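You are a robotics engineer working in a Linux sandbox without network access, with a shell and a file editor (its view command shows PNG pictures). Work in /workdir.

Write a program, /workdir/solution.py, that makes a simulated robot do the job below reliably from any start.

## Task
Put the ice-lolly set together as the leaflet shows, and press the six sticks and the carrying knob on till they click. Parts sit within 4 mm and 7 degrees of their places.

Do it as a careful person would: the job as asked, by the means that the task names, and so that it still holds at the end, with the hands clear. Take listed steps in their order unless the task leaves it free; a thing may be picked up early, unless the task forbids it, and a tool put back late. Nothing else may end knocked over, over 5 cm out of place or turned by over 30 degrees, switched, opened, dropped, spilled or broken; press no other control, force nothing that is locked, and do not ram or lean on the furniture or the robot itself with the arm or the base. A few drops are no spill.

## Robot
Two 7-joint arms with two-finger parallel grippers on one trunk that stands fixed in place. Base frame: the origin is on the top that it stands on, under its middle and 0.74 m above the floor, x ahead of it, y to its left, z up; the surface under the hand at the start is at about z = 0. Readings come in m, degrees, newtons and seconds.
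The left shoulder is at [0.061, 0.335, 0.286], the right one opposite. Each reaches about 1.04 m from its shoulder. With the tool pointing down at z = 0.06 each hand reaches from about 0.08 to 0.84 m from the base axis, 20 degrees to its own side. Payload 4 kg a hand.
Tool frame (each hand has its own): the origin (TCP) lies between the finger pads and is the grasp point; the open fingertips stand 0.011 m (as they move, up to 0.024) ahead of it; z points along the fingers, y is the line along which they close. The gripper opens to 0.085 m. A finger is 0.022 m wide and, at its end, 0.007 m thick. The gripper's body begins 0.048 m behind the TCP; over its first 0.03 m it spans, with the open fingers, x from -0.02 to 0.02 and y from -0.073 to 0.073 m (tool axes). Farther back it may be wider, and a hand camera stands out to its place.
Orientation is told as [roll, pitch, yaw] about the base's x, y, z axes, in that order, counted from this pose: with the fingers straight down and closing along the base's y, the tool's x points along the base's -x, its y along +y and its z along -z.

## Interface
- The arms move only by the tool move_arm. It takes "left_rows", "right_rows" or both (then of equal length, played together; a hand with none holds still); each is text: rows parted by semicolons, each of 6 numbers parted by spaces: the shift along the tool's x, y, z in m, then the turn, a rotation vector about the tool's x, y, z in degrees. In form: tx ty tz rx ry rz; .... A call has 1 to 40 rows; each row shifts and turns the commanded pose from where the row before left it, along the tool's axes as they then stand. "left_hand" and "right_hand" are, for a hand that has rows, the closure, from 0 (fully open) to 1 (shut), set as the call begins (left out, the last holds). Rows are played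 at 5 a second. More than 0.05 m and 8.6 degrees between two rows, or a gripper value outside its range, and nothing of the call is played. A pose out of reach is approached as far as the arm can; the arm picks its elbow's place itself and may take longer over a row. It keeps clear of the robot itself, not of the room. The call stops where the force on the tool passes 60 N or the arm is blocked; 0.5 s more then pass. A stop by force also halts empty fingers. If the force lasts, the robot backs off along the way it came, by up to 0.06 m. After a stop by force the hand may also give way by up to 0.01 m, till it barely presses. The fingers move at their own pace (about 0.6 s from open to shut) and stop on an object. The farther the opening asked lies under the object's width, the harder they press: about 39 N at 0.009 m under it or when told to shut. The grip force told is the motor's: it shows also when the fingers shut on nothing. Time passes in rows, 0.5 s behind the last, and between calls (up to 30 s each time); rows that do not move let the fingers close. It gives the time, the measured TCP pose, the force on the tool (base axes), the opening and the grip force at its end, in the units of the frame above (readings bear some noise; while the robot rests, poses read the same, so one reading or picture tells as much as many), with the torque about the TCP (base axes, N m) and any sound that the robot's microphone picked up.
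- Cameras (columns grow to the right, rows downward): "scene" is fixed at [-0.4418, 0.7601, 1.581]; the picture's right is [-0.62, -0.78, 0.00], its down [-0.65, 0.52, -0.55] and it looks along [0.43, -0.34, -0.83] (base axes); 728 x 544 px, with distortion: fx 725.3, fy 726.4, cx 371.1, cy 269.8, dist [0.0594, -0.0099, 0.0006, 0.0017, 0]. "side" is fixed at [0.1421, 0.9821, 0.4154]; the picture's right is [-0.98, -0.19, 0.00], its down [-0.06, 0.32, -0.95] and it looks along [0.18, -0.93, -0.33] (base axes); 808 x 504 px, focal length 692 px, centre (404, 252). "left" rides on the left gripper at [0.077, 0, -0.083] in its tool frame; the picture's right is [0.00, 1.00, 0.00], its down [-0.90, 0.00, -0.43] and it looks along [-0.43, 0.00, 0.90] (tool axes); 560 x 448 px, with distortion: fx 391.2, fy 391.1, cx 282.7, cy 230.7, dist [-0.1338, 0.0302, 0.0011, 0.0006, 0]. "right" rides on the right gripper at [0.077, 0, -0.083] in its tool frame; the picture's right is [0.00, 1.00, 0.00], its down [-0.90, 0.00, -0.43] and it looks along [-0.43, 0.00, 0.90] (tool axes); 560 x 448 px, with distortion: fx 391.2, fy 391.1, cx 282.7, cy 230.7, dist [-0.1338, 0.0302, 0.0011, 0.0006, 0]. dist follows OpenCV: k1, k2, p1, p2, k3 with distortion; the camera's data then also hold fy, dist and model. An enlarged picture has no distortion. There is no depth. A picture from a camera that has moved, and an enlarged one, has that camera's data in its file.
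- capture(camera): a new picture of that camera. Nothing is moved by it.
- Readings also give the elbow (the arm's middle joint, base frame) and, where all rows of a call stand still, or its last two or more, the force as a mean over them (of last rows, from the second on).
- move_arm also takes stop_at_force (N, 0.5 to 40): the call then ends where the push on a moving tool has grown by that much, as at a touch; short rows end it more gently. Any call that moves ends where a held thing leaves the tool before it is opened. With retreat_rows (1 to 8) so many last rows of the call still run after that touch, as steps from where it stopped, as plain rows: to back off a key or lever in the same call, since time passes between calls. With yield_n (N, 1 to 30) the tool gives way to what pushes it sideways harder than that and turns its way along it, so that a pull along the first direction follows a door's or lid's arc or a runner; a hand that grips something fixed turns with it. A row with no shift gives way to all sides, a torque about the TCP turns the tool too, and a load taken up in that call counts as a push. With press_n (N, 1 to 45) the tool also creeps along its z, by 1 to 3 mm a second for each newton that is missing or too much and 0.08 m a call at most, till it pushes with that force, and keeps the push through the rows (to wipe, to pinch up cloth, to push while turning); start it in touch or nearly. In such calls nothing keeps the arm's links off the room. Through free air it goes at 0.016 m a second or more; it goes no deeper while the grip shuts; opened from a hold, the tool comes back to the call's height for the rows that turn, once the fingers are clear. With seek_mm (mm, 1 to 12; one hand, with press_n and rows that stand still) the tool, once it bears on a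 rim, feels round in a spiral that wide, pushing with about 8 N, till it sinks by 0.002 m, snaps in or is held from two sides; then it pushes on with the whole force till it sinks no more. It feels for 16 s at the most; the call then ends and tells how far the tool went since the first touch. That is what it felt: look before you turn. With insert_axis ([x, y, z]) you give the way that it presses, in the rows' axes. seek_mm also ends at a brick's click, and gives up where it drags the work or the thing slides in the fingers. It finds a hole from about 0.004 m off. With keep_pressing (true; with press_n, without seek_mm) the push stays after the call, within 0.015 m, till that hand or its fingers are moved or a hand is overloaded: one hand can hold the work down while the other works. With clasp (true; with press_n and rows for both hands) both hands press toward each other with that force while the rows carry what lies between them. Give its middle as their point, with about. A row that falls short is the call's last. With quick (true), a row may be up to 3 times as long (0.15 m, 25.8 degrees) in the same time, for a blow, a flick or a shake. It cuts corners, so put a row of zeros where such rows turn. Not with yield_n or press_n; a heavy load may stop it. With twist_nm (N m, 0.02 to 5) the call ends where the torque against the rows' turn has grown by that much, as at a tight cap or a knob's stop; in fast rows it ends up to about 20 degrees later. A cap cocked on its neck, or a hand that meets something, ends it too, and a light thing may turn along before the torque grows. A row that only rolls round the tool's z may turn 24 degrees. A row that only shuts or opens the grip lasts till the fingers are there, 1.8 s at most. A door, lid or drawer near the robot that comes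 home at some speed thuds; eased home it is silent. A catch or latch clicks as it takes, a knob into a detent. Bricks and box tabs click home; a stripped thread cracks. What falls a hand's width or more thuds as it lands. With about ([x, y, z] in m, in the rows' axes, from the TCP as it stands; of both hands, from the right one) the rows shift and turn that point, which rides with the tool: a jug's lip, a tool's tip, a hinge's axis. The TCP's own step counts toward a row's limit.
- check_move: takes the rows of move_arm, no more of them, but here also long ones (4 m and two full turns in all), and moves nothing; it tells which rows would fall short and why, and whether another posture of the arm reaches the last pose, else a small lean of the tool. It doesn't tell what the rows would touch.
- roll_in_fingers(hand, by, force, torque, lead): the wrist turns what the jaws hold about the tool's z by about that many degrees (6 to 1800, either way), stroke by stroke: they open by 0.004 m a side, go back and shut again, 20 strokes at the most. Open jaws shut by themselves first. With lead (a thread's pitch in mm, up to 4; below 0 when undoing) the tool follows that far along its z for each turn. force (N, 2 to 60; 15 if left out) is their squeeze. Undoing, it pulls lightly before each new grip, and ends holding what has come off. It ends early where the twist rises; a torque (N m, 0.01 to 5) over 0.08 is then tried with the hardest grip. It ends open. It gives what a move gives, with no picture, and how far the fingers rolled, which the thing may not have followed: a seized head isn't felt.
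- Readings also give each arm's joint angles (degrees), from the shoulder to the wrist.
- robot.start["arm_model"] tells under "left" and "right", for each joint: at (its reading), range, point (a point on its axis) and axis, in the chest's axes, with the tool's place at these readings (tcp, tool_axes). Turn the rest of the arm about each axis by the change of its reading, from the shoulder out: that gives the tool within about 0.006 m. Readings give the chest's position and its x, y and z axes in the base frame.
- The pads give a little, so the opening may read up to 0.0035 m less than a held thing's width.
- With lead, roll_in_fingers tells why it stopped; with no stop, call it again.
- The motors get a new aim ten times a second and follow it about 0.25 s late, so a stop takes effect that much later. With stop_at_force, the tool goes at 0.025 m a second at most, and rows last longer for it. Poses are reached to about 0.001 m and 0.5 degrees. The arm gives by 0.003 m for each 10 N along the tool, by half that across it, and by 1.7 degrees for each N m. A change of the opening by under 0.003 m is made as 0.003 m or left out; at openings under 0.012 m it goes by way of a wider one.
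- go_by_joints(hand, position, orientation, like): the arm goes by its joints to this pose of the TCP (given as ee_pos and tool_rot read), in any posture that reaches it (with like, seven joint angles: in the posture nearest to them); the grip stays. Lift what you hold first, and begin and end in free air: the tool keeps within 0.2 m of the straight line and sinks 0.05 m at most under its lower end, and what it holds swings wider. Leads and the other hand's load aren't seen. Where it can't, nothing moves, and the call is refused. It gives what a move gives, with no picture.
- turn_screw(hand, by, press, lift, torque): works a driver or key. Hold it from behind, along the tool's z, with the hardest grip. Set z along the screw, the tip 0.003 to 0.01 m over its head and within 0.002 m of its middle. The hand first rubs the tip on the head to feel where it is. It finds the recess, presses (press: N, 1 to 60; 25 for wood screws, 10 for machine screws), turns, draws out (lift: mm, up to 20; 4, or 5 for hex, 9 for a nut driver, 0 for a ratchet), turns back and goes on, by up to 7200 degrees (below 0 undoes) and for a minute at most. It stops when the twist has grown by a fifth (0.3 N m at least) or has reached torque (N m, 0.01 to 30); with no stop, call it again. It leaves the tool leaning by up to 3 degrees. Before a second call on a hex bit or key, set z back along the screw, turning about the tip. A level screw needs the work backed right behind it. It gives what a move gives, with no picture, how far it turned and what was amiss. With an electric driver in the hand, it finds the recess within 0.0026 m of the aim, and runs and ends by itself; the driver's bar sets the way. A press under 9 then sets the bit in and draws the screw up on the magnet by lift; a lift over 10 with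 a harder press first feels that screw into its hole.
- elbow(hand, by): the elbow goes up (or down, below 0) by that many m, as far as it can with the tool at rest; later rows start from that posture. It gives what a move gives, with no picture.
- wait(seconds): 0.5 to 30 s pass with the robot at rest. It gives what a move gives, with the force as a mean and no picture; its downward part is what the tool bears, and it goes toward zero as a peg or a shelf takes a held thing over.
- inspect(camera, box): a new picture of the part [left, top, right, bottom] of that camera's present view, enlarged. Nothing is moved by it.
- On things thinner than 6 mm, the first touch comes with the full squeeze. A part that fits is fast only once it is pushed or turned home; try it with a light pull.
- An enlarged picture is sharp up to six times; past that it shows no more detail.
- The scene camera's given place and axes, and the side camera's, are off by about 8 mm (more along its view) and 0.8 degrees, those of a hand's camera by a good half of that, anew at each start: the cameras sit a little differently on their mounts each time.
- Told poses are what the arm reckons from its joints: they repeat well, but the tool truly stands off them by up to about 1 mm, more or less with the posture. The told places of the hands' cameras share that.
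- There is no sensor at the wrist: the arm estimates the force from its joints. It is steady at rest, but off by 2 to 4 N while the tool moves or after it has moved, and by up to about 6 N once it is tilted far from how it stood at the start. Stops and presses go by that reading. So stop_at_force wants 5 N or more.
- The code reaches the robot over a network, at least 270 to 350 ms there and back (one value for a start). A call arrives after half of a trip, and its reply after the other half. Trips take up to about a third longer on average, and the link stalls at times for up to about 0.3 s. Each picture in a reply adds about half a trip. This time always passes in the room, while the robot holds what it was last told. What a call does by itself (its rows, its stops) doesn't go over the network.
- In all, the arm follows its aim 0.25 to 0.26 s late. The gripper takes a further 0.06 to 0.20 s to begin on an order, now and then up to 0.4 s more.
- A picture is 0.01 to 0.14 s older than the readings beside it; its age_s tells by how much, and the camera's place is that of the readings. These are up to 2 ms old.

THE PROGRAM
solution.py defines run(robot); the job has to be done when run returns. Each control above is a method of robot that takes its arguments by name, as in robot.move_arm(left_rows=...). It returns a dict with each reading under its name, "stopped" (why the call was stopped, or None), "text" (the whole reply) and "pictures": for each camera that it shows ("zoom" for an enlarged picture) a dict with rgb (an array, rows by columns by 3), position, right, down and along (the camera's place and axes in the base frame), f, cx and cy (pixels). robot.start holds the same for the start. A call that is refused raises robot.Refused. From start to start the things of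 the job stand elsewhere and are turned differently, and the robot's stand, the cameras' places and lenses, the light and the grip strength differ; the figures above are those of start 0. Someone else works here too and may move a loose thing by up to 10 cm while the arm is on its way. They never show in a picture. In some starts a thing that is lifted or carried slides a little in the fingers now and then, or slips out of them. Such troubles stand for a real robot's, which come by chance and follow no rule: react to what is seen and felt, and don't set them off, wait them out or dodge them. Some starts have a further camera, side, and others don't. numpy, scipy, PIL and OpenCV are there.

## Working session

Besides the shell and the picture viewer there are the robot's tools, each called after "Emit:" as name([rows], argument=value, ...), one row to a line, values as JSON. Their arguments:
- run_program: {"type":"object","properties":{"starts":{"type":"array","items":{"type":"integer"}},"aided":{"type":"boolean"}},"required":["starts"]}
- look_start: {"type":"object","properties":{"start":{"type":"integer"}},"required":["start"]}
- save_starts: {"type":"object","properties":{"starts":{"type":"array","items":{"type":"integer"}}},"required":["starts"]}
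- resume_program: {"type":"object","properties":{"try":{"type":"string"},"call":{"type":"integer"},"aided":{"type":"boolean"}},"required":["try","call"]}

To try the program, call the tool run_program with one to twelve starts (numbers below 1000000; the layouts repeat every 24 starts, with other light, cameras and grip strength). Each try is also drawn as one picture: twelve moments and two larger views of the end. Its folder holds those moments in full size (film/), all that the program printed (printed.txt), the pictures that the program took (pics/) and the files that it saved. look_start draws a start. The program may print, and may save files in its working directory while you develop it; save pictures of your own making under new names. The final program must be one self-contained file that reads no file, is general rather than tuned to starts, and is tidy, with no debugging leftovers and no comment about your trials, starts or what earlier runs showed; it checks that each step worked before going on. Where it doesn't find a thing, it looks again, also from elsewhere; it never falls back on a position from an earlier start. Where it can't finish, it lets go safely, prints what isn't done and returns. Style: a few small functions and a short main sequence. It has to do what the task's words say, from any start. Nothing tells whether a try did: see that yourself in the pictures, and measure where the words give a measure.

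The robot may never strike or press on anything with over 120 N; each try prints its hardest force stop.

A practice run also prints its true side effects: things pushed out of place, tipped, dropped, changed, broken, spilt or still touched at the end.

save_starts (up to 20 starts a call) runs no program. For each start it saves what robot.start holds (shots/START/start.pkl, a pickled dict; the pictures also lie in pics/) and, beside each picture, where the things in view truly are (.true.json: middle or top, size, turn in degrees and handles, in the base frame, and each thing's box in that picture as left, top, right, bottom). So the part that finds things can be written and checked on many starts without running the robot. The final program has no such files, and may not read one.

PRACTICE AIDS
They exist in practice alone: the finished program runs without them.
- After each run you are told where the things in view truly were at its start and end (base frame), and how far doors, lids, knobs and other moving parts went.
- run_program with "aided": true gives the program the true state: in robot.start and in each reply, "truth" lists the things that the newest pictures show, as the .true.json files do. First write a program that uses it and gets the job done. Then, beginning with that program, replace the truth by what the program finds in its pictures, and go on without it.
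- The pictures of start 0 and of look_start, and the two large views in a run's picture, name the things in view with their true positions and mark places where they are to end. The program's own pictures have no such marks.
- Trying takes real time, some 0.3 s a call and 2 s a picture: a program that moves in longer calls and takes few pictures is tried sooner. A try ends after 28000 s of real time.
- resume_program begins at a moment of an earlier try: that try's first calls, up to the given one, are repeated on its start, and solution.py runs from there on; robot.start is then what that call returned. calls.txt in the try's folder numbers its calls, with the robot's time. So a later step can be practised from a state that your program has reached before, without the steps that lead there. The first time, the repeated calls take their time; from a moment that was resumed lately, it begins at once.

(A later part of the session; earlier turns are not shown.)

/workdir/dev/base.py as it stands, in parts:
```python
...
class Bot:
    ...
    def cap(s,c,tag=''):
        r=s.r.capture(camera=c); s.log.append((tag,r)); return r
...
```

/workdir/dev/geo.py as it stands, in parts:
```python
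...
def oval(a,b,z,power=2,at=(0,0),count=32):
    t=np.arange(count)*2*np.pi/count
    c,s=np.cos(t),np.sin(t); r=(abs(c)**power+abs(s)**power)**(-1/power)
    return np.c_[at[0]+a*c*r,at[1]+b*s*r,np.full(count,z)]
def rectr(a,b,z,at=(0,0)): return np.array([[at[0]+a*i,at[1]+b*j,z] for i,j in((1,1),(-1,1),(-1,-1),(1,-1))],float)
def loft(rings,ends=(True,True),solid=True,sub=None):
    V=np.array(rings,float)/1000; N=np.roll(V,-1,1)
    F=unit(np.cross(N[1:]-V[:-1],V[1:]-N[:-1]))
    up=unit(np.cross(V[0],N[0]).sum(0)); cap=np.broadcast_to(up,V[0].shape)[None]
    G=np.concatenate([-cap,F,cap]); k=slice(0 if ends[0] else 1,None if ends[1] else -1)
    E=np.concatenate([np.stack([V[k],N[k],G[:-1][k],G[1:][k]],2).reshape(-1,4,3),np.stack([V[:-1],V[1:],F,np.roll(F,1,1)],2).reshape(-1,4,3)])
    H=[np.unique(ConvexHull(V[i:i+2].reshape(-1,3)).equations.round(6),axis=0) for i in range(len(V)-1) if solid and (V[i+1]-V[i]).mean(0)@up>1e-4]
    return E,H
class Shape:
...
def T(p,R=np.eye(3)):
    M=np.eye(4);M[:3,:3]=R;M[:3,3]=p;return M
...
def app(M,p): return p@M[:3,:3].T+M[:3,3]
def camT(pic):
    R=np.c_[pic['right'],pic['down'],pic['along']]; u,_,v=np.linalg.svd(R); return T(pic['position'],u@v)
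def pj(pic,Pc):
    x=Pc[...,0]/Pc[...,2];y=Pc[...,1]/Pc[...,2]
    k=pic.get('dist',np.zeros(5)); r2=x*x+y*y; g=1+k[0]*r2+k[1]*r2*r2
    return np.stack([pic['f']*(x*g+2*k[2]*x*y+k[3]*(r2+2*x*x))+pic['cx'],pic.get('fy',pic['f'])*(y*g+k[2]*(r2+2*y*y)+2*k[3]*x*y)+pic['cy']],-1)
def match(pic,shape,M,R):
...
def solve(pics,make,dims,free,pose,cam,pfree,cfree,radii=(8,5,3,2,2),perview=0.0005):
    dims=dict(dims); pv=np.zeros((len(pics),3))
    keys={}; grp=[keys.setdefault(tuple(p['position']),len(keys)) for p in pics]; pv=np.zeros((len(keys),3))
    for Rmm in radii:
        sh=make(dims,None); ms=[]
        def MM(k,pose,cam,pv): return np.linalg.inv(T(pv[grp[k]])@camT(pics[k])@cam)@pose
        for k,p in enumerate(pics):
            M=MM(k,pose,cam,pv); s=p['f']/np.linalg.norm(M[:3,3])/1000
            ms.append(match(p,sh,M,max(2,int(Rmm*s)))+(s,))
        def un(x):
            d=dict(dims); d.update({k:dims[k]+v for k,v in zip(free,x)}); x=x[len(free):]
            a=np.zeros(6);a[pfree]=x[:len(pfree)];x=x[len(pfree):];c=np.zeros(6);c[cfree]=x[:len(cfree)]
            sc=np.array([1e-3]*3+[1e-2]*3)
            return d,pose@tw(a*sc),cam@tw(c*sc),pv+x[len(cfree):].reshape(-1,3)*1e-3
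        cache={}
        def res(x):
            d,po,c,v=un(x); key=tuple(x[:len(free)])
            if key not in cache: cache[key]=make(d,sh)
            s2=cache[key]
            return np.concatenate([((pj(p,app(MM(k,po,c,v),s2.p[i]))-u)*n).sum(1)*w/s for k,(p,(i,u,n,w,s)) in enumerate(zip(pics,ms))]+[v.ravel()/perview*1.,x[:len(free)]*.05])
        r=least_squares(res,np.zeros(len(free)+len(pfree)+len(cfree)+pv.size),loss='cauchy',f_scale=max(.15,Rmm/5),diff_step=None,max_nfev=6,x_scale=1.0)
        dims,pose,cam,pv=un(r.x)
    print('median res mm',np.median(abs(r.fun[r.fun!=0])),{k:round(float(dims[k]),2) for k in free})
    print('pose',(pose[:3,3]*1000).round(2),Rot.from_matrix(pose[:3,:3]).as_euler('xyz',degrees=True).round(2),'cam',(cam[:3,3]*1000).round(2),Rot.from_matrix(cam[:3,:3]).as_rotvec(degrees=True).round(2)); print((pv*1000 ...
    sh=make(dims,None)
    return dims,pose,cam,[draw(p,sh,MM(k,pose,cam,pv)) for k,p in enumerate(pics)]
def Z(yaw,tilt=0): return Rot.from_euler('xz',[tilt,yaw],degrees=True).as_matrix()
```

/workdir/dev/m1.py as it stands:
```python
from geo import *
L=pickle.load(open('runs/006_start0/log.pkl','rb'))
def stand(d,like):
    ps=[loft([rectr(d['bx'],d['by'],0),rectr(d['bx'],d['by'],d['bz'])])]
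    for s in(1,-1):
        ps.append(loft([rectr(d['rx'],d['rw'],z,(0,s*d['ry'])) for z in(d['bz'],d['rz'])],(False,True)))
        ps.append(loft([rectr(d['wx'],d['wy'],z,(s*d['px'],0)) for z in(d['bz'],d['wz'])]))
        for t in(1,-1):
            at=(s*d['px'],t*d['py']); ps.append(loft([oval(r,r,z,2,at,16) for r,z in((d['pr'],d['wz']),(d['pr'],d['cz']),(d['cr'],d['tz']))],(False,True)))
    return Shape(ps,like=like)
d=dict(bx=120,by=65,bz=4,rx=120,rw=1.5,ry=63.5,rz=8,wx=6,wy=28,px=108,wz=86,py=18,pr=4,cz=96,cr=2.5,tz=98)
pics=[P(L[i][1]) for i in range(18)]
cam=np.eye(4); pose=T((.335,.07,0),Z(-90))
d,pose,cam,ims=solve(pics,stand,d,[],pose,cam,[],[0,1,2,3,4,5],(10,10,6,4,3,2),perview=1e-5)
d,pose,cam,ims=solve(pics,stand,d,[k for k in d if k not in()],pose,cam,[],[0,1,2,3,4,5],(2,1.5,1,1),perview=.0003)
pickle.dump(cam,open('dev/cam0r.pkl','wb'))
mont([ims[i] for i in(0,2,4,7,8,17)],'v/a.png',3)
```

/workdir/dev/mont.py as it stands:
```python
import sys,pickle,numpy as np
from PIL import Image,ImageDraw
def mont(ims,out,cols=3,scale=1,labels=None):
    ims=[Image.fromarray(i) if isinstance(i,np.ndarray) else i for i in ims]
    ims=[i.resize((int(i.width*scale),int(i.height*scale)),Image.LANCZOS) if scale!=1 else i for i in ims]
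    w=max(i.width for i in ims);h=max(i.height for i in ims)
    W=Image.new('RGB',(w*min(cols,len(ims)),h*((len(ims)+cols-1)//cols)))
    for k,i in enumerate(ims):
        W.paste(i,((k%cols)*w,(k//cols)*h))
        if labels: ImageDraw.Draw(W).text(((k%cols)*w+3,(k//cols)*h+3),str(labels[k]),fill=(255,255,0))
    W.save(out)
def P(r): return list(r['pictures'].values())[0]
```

View /workdir/v/a.png

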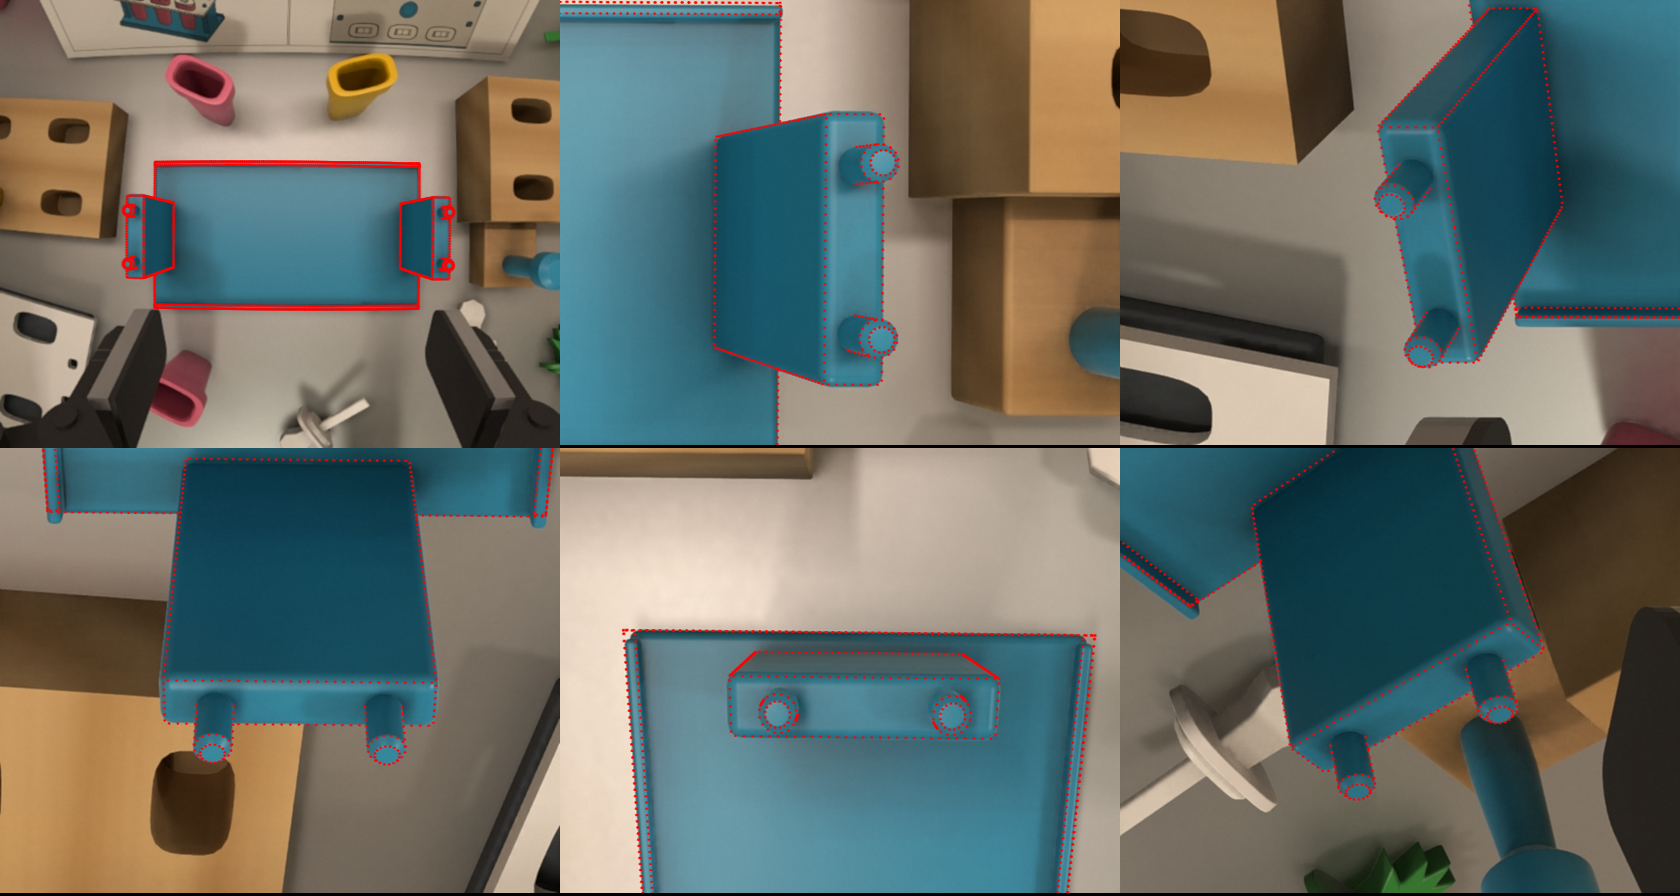

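```bash
cd /workdir; python3 - <<'E'
s=open('dev/geo.py').read()
s=s.replace("keys={}; grp=[keys.setdefault(tuple(p['position']),len(keys)) for p in pics]; pv=np.zeros((len(keys),3))","""keys=[]; grp=[]
    for p in pics:
        if not keys or np.linalg.norm(keys[-1]-p['position'])>.002: keys.append(p['position'])
        grp.append(len(keys)-1)
    pv=np.zeros((len(keys),3))""")
s=s.replace("return np.concatenate([((pj(p,app(MM(k,po,c,v),s2.p[i]))-u)*n).sum(1)*w/s for k,(p,(i,u,n,w,s)) in enumerate(zip(pics,ms))]+[v.ravel()/perview*1.,x[:len(free)]*.05])",
"""e=np.concatenate([((pj(p,app(MM(k,po,c,v),s2.p[i]))-u)*n).sum(1)*w/s for k,(p,(i,u,n,w,s)) in enumerate(zip(pics,ms))]); f=max(.15,Rmm/5)
            return np.r_[np.sign(e)*f*np.sqrt(np.log1p((e/f)**2)),v.ravel()/perview*1.,x[:len(free)]*.3]""")
s=s.replace("loss='cauchy',f_scale=max(.15,Rmm/5),diff_step=None,","")
open('dev/geo.py','w').write(s)
s=open('dev/m1.py').read()
s=s.replace("if k not in()","if k not in('bx','by','tz','px','py')").replace("bz=4,","bz=5,").replace("rz=8,","rz=10,").replace("wz=86","wz=85")
open('dev/m1.py','w').write(s)
E
python3 -c "
import pickle
L=pickle.load(open('runs/006_start0/log.pkl','rb'))
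for t,r in L[:6]:
    p=list(r['pictures'].values())[0]; print({k:(v if k!='rgb' else v.shape) for k,v in p.items()}, r['pose'][0])
"
time python3 dev/m1.py
```

```text
{'position': array([0.3374, 0.0695, 0.3498]), 'right': array([-5.e-04, -1.e+00, -9.e-04]), 'down': array([-1.0e+00,  5.0e-04,  9.3e-03]), 'along': array([-9.3e-03,  9.0e-04, -1.0e+00]), 'f': 391.2, 'cx': 282.7, 'cy': 230.7, 'fy': 391.1, 'dist': array([-0.1338,  0.0302,  0.0011,  0.0006,  0.    ]), 'model': 'radial', 'age_s': 0.046, 'rgb': (448, 560, 3)} [0.3027 0.07   0.2422]
{'position': array([0.3374, 0.0694, 0.35  ]), 'right': array([-6.0e-04, -1.0e+00, -1.3e-03]), 'down': array([-1.0e+00,  6.0e-04,  9.4e-03]), 'along': array([-0.0094,  0.0013, -1.    ]), 'f': 1252.8, 'cx': 790.5, 'cy': 224.1, 'age_s': 0.036, 'rgb': (445, 560, 3)} [0.3027 0.07   0.2422]
{'position': array([0.3374, 0.0695, 0.3499]), 'right': array([-6.0e-04, -1.0e+00, -1.2e-03]), 'down': array([-1.0e+00,  6.0e-04,  9.3e-03]), 'along': array([-0.0093,  0.0012, -1.    ]), 'f': 1258.8, 'cx': -227.4, 'cy': 225.6, 'age_s': 0.029, 'rgb': (445, 560, 3)} [0.3027 0.07   0.2422]
{'position': array([0.4638, 0.0693, 0.3201]), 'right': array([-2.4e-03, -1.0e+00, -2.0e-04]), 'down': array([-0.9035,  0.002 ,  0.4286]), 'along': array([-0.4286,  0.0011, -0.9035]), 'f': 391.2, 'cx': 282.7, 'cy': 230.7, 'fy': 391.1, 'dist': array([-0.1338,  0.0302,  0.0011,  0.0006,  0.    ]), 'model': 'radial', 'age_s': 0.023, 'rgb': (448, 560, 3)} [0.3876 0.0701 0.237 ]
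{'position': array([0.4637, 0.0692, 0.3203]), 'right': array([-2.4e-03, -1.0e+00, -3.0e-04]), 'down': array([-0.9036,  0.002 ,  0.4283]), 'along': array([-0.4283,  0.0012, -0.9036]), 'f': 1267.0, 'cx': 793.1, 'cy': 158.7, 'age_s': 0.023, 'rgb': (445, 560, 3)} [0.3876 0.0701 0.237 ]
{'position': array([0.4638, 0.0692, 0.3203]), 'right': array([-2.4e-03, -1.0e+00, -3.0e-04]), 'down': array([-0.9036,  0.002 ,  0.4283]), 'along': array([-0.4283,  0.0012, -0.9036]), 'f': 1266.3, 'cx': -225.4, 'cy': 160.5, 'age_s': 0.029, 'rgb': (445, 560, 3)} [0.3876 0.0701 0.237 ]
median res mm 0.40947723495102484 {}
pose [335.  70.   0.] [  0.   0. -90.] cam [-4.98  0.16 -3.5 ] [ 0.89  0.21 -0.33]
[[-0.01, 0.0, 0.0], [0.0, 0.0, -0.0], [-0.0, 0.0, -0.0], [0.0, -0.0, -0.0], [-0.01, -0.0, -0.0], [0.0, -0.0, -0.0]]
median res mm 0.19213872881055405 {'bz': 5.08, 'rx': 119.21, 'rw': 1.52, 'ry': 63.16, 'rz': 12.99, 'wx': 6.16, 'wy': 29.02, 'wz': 83.69, 'pr': 3.91, 'cz': 96.15, 'cr': 2.64}
pose [335.  70.   0.] [  0.   0. -90.] cam [-5.39 -2.98 -4.2 ] [ 0.33  0.27 -0.31]
[[-0.33, 0.08, -0.16], [0.22, 0.2, 0.2], [-0.18, -0.26, -0.22], [0.2, -0.1, -0.14], [0.04, -0.14, 0.0], [0.06, 0.01, 0.16]]
real	0m12.100s
user	0m17.248s
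sys	0m0.281s
```

View /workdir/v/a.png

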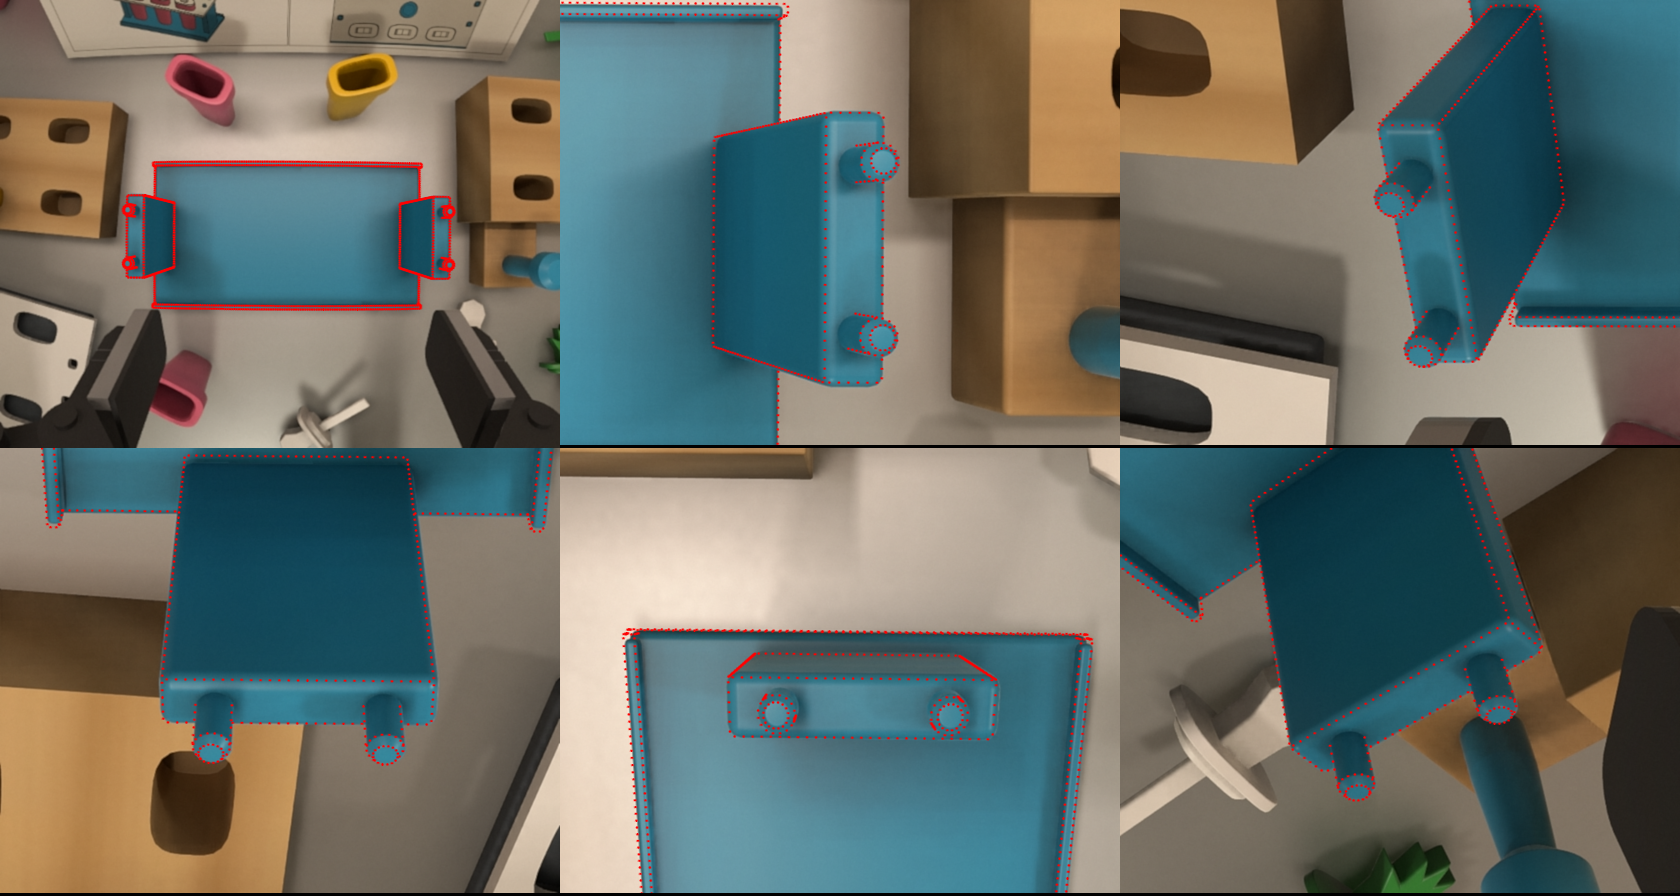

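```bash
cd /workdir; cat > dev/m2.py <<'E'
from geo import *
L=pickle.load(open('runs/006_start0/log.pkl','rb'))
for i,(t,r) in enumerate(L):
    p=P(r)
    if not t.endswith('_z'): cap=p; continue
    v,u=np.mgrid[:p['rgb'].shape[0],:p['rgb'].shape[1]]
    ray=np.stack([(u-p['cx'])/p['f'],(v-p['cy'])/p['f'],np.ones(u.shape)],-1)*.28
    uv=pj(cap,app(np.linalg.inv(camT(cap))@camT(p),ray)).astype(np.float32)
    a=cv2.remap(cap['rgb'],uv[...,0],uv[...,1],cv2.INTER_CUBIC).astype(np.float32).mean(2); z=p['f']/cap['f']
    b=cv2.GaussianBlur(p['rgb'].astype(np.float32).mean(2),(0,0),z*.7)
    try:
        cc,W=cv2.findTransformECC(b[20:-20,20:-20],a[20:-20,20:-20],np.eye(2,3,dtype=np.float32),cv2.MOTION_AFFINE,(3,50,1e-5))
        c=np.array([260,202,1]); print(i,t,'zoom %.2f'%z,'cc %.3f'%cc,'shift in capture px',((W@c-c[:2])/z).round(2),'scale',W[0,0].round(4),W[1,1].round(4),p['rgb'].shape)
    except Exception as e: print(i,'fail')
E
python3 dev/m2.py
cat > dev/m3.py <<'E'
from geo import *
L=pickle.load(open('runs/006_start0/log.pkl','rb'))
def hole(a,b,pw,at,z0,z1,count):
    E,H=loft([oval(a,b,z,pw,at,count) for z in(z0,z1)],(False,True),False)
    E=E[:count].copy(); E[:,2]*=-1
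    return E,[]
def rack(d,like):
    ps=[loft([rectr(d['bx'],d['by'],z) for z in(0,d['bz'])]),
        loft([oval(r,r,z,2,(0,0),24) for r,z in((d['br'],d['bz']),(d['br'],d['b1']),(d['pr'],d['b1']),(d['pr'],d['cz']),(d['cr'],d['tz']))],(False,True))]
    for s in(1,-1):
        for k in(-1,0,1): ps.append(hole(d['sa'],d['sb'],d['sp'],(k*d['sx'],s*d['sy']),0,d['bz'],32))
        for t in(1,-1): ps.append(hole(d['ha'],d['ha'],d['hp'],(s*d['px'],t*d['py']),0,d['bz'],16))
    return Shape(ps,like=like)
d=dict(bx=120,by=62,bz=4,br=10,b1=24,pr=5,cz=36,cr=4,tz=38,sa=22,sb=12.5,sp=4,sx=64,sy=40,ha=4.7,hp=4,px=108,py=18)
pics=[P(L[i][1]) for i in range(38,54)]
cam=np.eye(4); pose=T((.227,.37,.018),Z(-104))
d,pose,cam,ims=solve(pics,rack,d,[],pose,cam,[],[0,1,2,3,4,5],(12,10,6,4,3,2),perview=1e-5)
d,pose,cam,ims=solve(pics,rack,d,[k for k in d if k not in('bx','by','tz')],pose,cam,[0,1,5],[0,1,2,3,4,5],(2,1.5,1,1,.7),perview=.0003)
pickle.dump(cam,open('dev/cam0l.pkl','wb'))
mont([ims[i] for i in(0,1,2,3,5,7)],'v/a.png',3)
E
time python3 dev/m3.py
```

```text
1 stand_z zoom 3.20 cc 0.996 shift in capture px [-0.46 -0.22] scale 0.9991 1.0008 (445, 560, 3)
2 stand_z zoom 3.22 cc 0.995 shift in capture px [-0.25 -0.23] scale 0.9986 0.9993 (445, 560, 3)
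4 stand_z zoom 3.24 cc 0.995 shift in capture px [-0.36 -0.33] scale 1.0031 1.0011 (445, 560, 3)
5 stand_z zoom 3.24 cc 0.992 shift in capture px [-0.34 -0.21] scale 0.9977 0.9999 (445, 560, 3)
7 stand_z zoom 3.80 cc 0.996 shift in capture px [-0.34 -0.22] scale 0.9988 0.9991 (445, 560, 3)
8 stand_z zoom 2.67 cc 0.997 shift in capture px [-0.39  0.01] scale 0.9996 1.0053 (445, 560, 3)
10 stand_z zoom 2.65 cc 0.995 shift in capture px [-0.26 -0.09] scale 0.9987 1.0055 (445, 560, 3)
11 stand_z zoom 3.77 cc 0.991 shift in capture px [-0.36 -0.19] scale 0.9992 1.0026 (445, 560, 3)
13 stand_z zoom 3.26 cc 0.995 shift in capture px [-0.18 -0.1 ] scale 0.9966 0.9991 (445, 560, 3)
14 stand_z zoom 3.24 cc 0.993 shift in capture px [-0.38 -0.16] scale 1.0009 0.9992 (445, 560, 3)
16 stand_z zoom 2.72 cc 0.995 shift in capture px [-0.4   0.05] scale 0.9977 0.9989 (445, 560, 3)
17 stand_z zoom 3.80 cc 0.991 shift in capture px [-0.28 -0.32] scale 1.0002 1.0035 (445, 560, 3)
19 mould_z zoom 2.91 cc 0.997 shift in capture px [-0.28 -0.22] scale 0.9957 1.001 (445, 560, 3)
21 mould_z zoom 2.91 cc 0.995 shift in capture px [-0.19  0.04] scale 0.9997 0.9998 (445, 560, 3)
23 mould_z zoom 2.93 cc 0.994 shift in capture px [-0.41 -0.3 ] scale 0.9994 1.0048 (445, 560, 3)
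25 mould_z zoom 3.14 cc 0.997 shift in capture px [-0.26 -0.08] scale 0.9928 0.9984 (445, 560, 3)
27 knob_z zoom 4.12 cc 0.991 shift in capture px [-0.21 -0.34] scale 0.9944 0.9957 (445, 560, 3)
28 knob_z zoom 3.82 cc 0.994 shift in capture px [-0.32 -0.4 ] scale 1.0012 1.0058 (445, 560, 3)
30 knob_z zoom 4.38 cc 0.992 shift in capture px [-0.44 -0.31] scale 0.9865 0.9997 (445, 560, 3)
31 knob_z zoom 3.56 cc 0.980 shift in capture px [-0.29 -0.06] scale 1.0068 1.0142 (445, 560, 3)
33 knob_z zoom 4.48 cc 0.994 shift in capture px [-0.25 -0.2 ] scale 0.9981 1.0054 (445, 560, 3)
34 knob_z zoom 3.61 cc 0.992 shift in capture px [-0.46 -0.09] scale 1.0016 0.9985 (445, 560, 3)
36 knob_z zoom 3.63 cc 0.983 shift in capture px [-0.43 -0.05] scale 0.9997 1.0025 (445, 560, 3)
37 knob_z zoom 4.21 cc 0.992 shift in capture px [-0.43 -0.02] scale 1.0006 1.0006 (445, 560, 3)
39 rack_z zoom 4.38 cc 0.991 shift in capture px [-0.28 -0.31] scale 0.9976 1.0044 (445, 560, 3)
40 rack_z zoom 3.11 cc 0.994 shift in capture px [-0.43 -0.23] scale 1.0003 1.0008 (445, 560, 3)
41 rack_z zoom 3.41 cc 0.995 shift in capture px [-0.41 -0.31] scale 1.0006 1.004 (445, 560, 3)
43 rack_z zoom 4.42 cc 0.993 shift in capture px [-0.4  -0.36] scale 1.0014 0.9991 (445, 560, 3)
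44 rack_z zoom 3.69 cc 0.994 shift in capture px [-0.53 -0.39] scale 0.9997 0.9997 (445, 560, 3)
45 rack_z zoom 2.76 cc 0.993 shift in capture px [-0.41 -0.35] scale 1.0002 1.0024 (445, 560, 3)
47 rack_z zoom 4.42 cc 0.993 shift in capture px [-0.47 -0.22] scale 1.0012 0.9988 (445, 560, 3)
48 rack_z zoom 2.76 cc 0.996 shift in capture px [-0.36 -0.18] scale 1.0002 1.001 (445, 560, 3)
49 rack_z zoom 3.66 cc 0.993 shift in capture px [-0.36 -0.32] scale 0.9989 0.9998 (445, 560, 3)
51 rack_z zoom 4.38 cc 0.992 shift in capture px [-0.31 -0.34] scale 0.9995 0.9986 (445, 560, 3)
52 rack_z zoom 2.65 cc 0.995 shift in capture px [-0.33 -0.27] scale 1.0004 1.0007 (445, 560, 3)
53 rack_z zoom 3.78 cc 0.994 shift in capture px [-0.26 -0.45] scale 1.0015 1.0024 (445, 560, 3)
median res mm 0.34807759476464517 {}
pose [227. 370.  18.] [   0.    0. -104.] cam [3.05 3.98 9.32] [0.21 0.09 0.19]
[[-0.01, -0.0, 0.0], [-0.01, -0.0, -0.0], [-0.01, 0.0, -0.0], [-0.0, -0.0, 0.0]]
median res mm 0.10524291024099963 {'bz': 5.94, 'br': 9.99, 'b1': 25.91, 'pr': 4.95, 'cz': 37.27, 'cr': 4.11, 'sa': 21.89, 'sb': 12.34, 'sp': 3.46, 'sx': 66.06, 'sy': 39.97, 'ha': 4.63, 'hp': 3.79, 'px': 108.05, 'py': 18.01}
pose [228.17 370.09  18.  ] [   0.      0.   -102.99] cam [0.43 0.46 8.67] [-0.44  0.64 -0.78]
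[[-0.1, 0.21, 0.09], [0.0, -0.11, -0.17], [-0.01, 0.1, -0.02], [0.11, -0.21, 0.12]]
real	0m9.067s
user	0m12.995s
sys	0m0.174s
```

View /workdir/v/a.png

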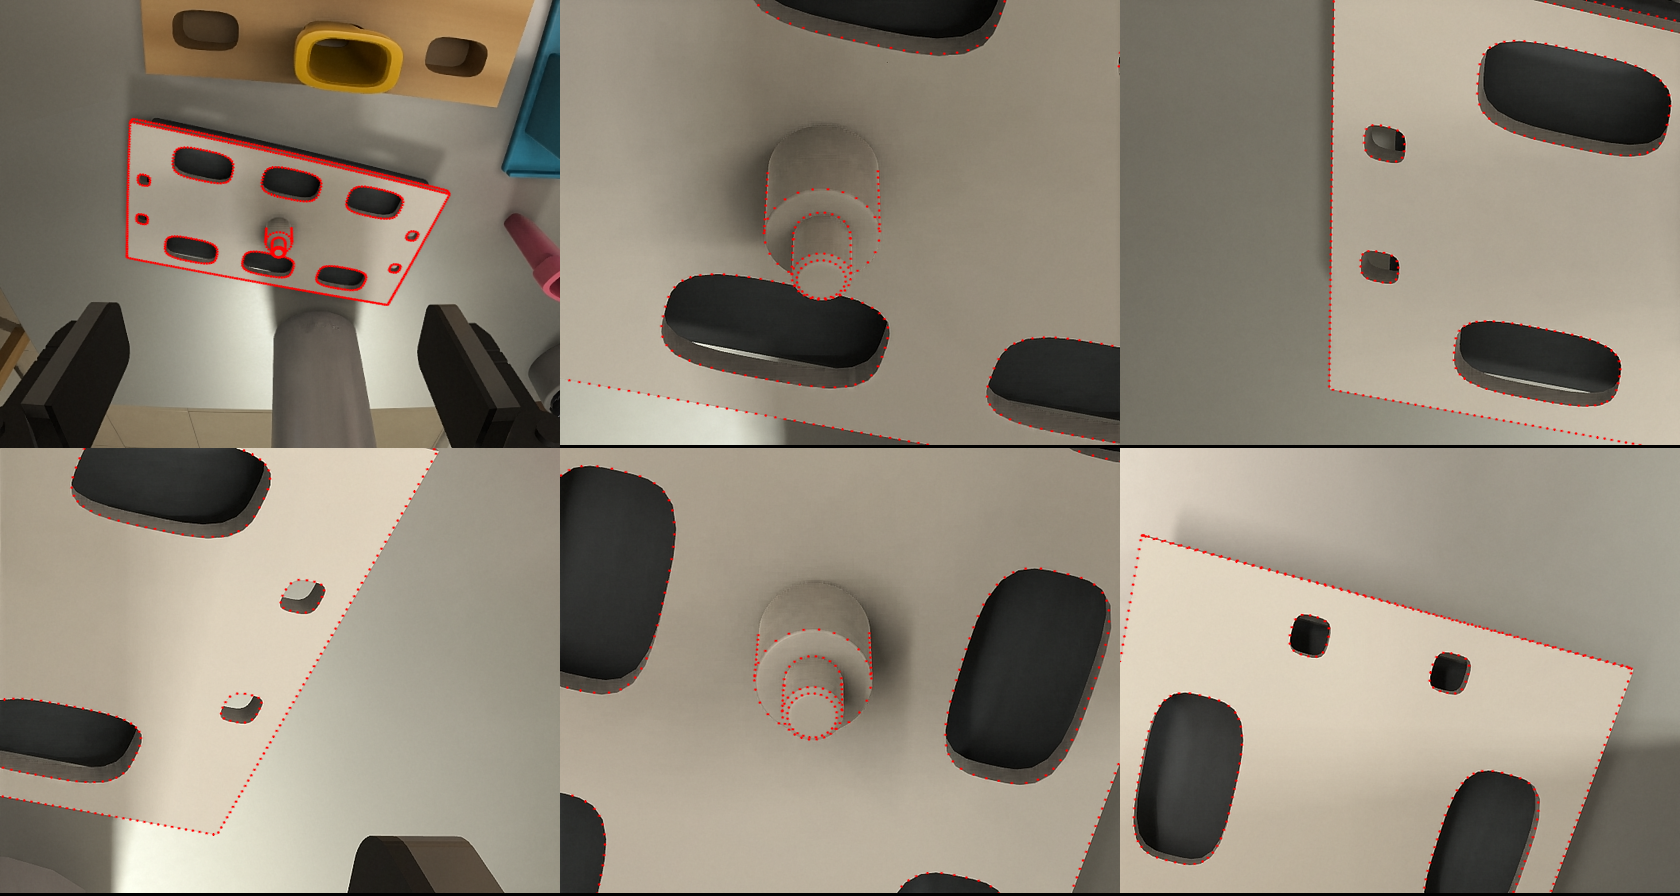

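```bash
cd /workdir; sed -i "s/+pic\['cx'\],pic.get('fy',pic\['f'\])\*(y\*g+k\[2\]\*(r2+2\*y\*y)+2\*k\[3\]\*x\*y)+pic\['cy'\]\],-1)/+pic['cx']-.5,pic.get('fy',pic['f'])*(y*g+k[2]*(r2+2*y*y)+2*k[3]*x*y)+pic['cy']-.5],-1)/" dev/geo.py; grep -c "\-.5\],-1" dev/geo.py; sed -i "s/wz=85/wz=84/; s/rz=10,/rz=13,/; s/wy=28/wy=29/" dev/m1.py; python3 dev/m1.py | tail -3
cat > dev/m4.py <<'E'
from geo import *
L=pickle.load(open('runs/006_start0/log.pkl','rb'))
M=pickle.load(open('runs/005_start0/log.pkl','rb'))
cam=pickle.load(open('dev/cam0r.pkl','rb'))
def mould(d,like):
    E,H=loft([oval(a,b,z,d['pw']) for a,b,z in((d['a0'],d['b0'],0),(d['a1'],d['b1'],d['cz']),(d['ca'],d['cb'],d['cz']),(d['ca'],d['cb'],86),(d['ia'],d['ib'],86),(d['ja'],d['jb'],d['jz']))],(True,False))
    return Shape([(E,H)],like=like)
d=dict(pw=3.5,a0=16,b0=8.5,a1=21,b1=11.5,cz=72,ca=24.4,cb=13.4,ia=19.2,ib=10.5,ja=17.8,jb=9.3,jz=84)
pics=[P(L[i][1]) for i in (19,21,23,1+0,4)][:3]
pose=T((.446,.134,0),Z(64))
d,pose,_,ims=solve(pics,mould,d,[k for k in d if k[0]!='j'],pose,cam,[0,1,5],[],(3,2,1.5,1,1,.7),perview=.0003)
out=ims
def prism(pts,half):
    pts=np.array(pts,float); return loft([np.c_[pts[:,0],np.full(len(pts),y),pts[:,1]] for y in(half,-half)],solid=True)
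def stick(kind):
  def f(d,like):
    ps=[loft([oval(a,b,z,d['pw']) for a,b,z in((d['ta'],d['tb'],-d['pz']),(d['pa'],d['pb'],-d['tz']),(d['pa'],d['pb'],0),(d['ca'],d['cb'],0),(d['ca'],d['cb'],d['cz']))]),
        loft([rectr(d['ba'],d['bb'],z) for z in(-d['bz'],-d['pz'])])]
    n=len([k for k in d if k[0]=='x']); half=[(d['x%d'%i],d['z%d'%i] if i else d['cz']) for i in range(n)]
    ps.append(prism(half+[(0,d['top'])]+[(-x,z) for x,z in half[::-1]],d['hb']))
    if kind=='g': ps[-1]=(ps[-1][0],[])
    return Shape(ps,like=like)
  return f
base=dict(pw=3.5,ta=16,tb=7.5,pz=5,pa=17,pb=8.5,tz=3.5,ca=24.4,cb=13.4,cz=4,ba=4.5,bb=1.5,bz=54,hb=5)
for kind,c,yaw,tilt,H,idx,ex in(('g',(.206,-.196,.015),90,102,95,(9,11,13,15),dict(x0=8,x1=8.5,z1=17,x2=15.5,z2=28,x3=7,z3=25,x4=7.8,z4=37,x5=3,z5=32,top=41)),('w',(.232,-.094,.015),82,103,93,(17,19,21),dict(x0=8,x1=9,z1=16,x2=13,z2=26,x3=10,z3=35,top=39))):
    d=dict(base,**ex); pose=T(c,Z(yaw,tilt))@T((0,0,-H/2000+.054))
    pics=[P(M[i][1]) for i in idx]
    d,pose,_,ims=solve(pics,stick(kind),d,[],pose,cam,[0,1,2,3,4,5],[],(3,2,1.5),perview=.0003)
    d,pose,_,ims=solve(pics,stick(kind),d,list(d),pose,cam,[0,1,2,3,4,5],[],(1.5,1,1,.7,.7),perview=.0003)
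    out+=ims[:3] if kind=='w' else [ims[0],ims[1],ims[3]]
def knob(d,like):
    return Shape([loft([oval(r,r,z) for r,z in((d['r0'],0),(d['r1'],d['z1']),(d['r2'],d['z2']),(d['r3'],d['z2']),(d['r3'],d['z3']),(d['r4'],62))])],like=like)
d=dict(r0=9,r1=9,z1=16,r2=7,z2=46,r3=14,z3=58,r4=9)
d,pose,_,ims=solve([P(L[i][1]) for i in(27,30,33,36)],knob,d,list(d),T((.311,-.125,.03)),cam,[0,1],[],(3,2,1.5,1,1,.7),perview=.0003)
mont(out+ims[1:],'v/a.png',3)
E
time python3 dev/m4.py
```

```text
1
median res mm 0.17779998768363206 {'bz': 5.17, 'rx': 119.65, 'rw': 1.52, 'ry': 63.04, 'rz': 13.53, 'wx': 6.08, 'wy': 29.12, 'wz': 83.68, 'pr': 3.91, 'cz': 96.15, 'cr': 2.68}
pose [335.  70.   0.] [  0.   0. -90.] cam [-5.   -3.15 -4.18] [ 0.34  0.16 -0.32]
[[-0.16, 0.08, -0.21], [0.14, 0.14, 0.3], [-0.09, -0.28, -0.27], [0.16, -0.1, -0.22], [0.13, -0.08, -0.01], [0.1, 0.03, 0.32]]
median res mm 0.05940899809350861 {'pw': 3.54, 'a0': 16.22, 'b0': 8.42, 'a1': 20.79, 'b1': 11.82, 'cz': 70.29, 'ca': 24.47, 'cb': 13.42, 'ia': 19.16, 'ib': 10.51}
pose [446.05 133.96   0.  ] [ 0.    0.   64.12] cam [-5.   -3.15 -4.18] [ 0.34  0.16 -0.32]
[[-0.25, 0.16, -0.02], [0.01, -0.09, -0.05], [0.24, -0.06, 0.26]]
median res mm 0.17530384695713713 {}
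pose [ 211.75 -196.42   12.77] [102.61   0.71  90.24] cam [-5.   -3.15 -4.18] [ 0.34  0.16 -0.32]
[[-0.14, -0.18, 0.06], [0.12, 0.2, -0.0], [-0.14, -0.15, -0.04], [0.16, 0.12, -0.01]]
median res mm 0.05588171607447545 {'pw': 3.48, 'ta': 15.23, 'tb': 8.28, 'pz': 5.0, 'pa': 16.78, 'pb': 9.51, 'tz': 2.98, 'ca': 24.18, 'cb': 13.22, 'cz': 3.81, 'ba': 4.42, 'bb': 0.79, 'bz': 53.83, 'hb': 4.44, 'x0': 8.02, 'x1': 8.58, 'z1': 16.25, 'x2': 15.41, 'z2': 27.41, 'x3': 6.99, 'z3': 23.92, 'x4': 7.75, 'z4': 36.19, 'x5': 3.0, 'z5': 30.76, 'top': 40.13}
pose [ 211.71 -196.37   13.41] [102.5    0.76  90.24] cam [-5.   -3.15 -4.18] [ 0.34  0.16 -0.32]
[[-0.19, -0.09, -0.02], [0.19, 0.22, -0.01], [-0.04, -0.08, -0.02], [0.03, -0.05, 0.05]]
median res mm 0.15706728061293904 {}
pose [239.03 -95.83  12.55] [103.01  -0.42  81.6 ] cam [-5.   -3.15 -4.18] [ 0.34  0.16 -0.32]
[[0.03, -0.38, 0.03], [-0.09, 0.2, -0.23], [0.06, 0.18, 0.2]]
median res mm 0.06396372802457545 {'pw': 3.57, 'ta': 15.27, 'tb': 8.33, 'pz': 5.1, 'pa': 16.9, 'pb': 7.85, 'tz': 3.05, 'ca': 24.25, 'cb': 13.26, 'cz': 3.76, 'ba': 4.52, 'bb': 0.77, 'bz': 54.09, 'hb': 4.49, 'x0': 7.85, 'x1': 8.89, 'z1': 15.67, 'x2': 12.88, 'z2': 26.13, 'x3': 9.37, 'z3': 35.18, 'top': 38.95}
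pose [239.1  -95.93  13.1 ] [103.14  -0.77  81.58] cam [-5.   -3.15 -4.18] [ 0.34  0.16 -0.32]
[[0.06, -0.3, -0.01], [-0.03, 0.14, -0.15], [-0.03, 0.16, 0.16]]
median res mm 0.07133781256008537 {'r0': 8.86, 'r1': 8.94, 'z1': 14.04, 'r2': 6.42, 'z2': 45.76, 'r3': 13.98, 'z3': 57.67, 'r4': 9.09}
pose [ 311.21 -124.72   30.  ] [0. 0. 0.] cam [-5.   -3.15 -4.18] [ 0.34  0.16 -0.32]
[[-0.14, 0.19, 0.05], [-0.1, -0.14, 0.12], [-0.13, 0.0, 0.0], [0.37, -0.05, 0.02]]
real	0m13.540s
user	0m22.240s
sys	0m0.152s
```

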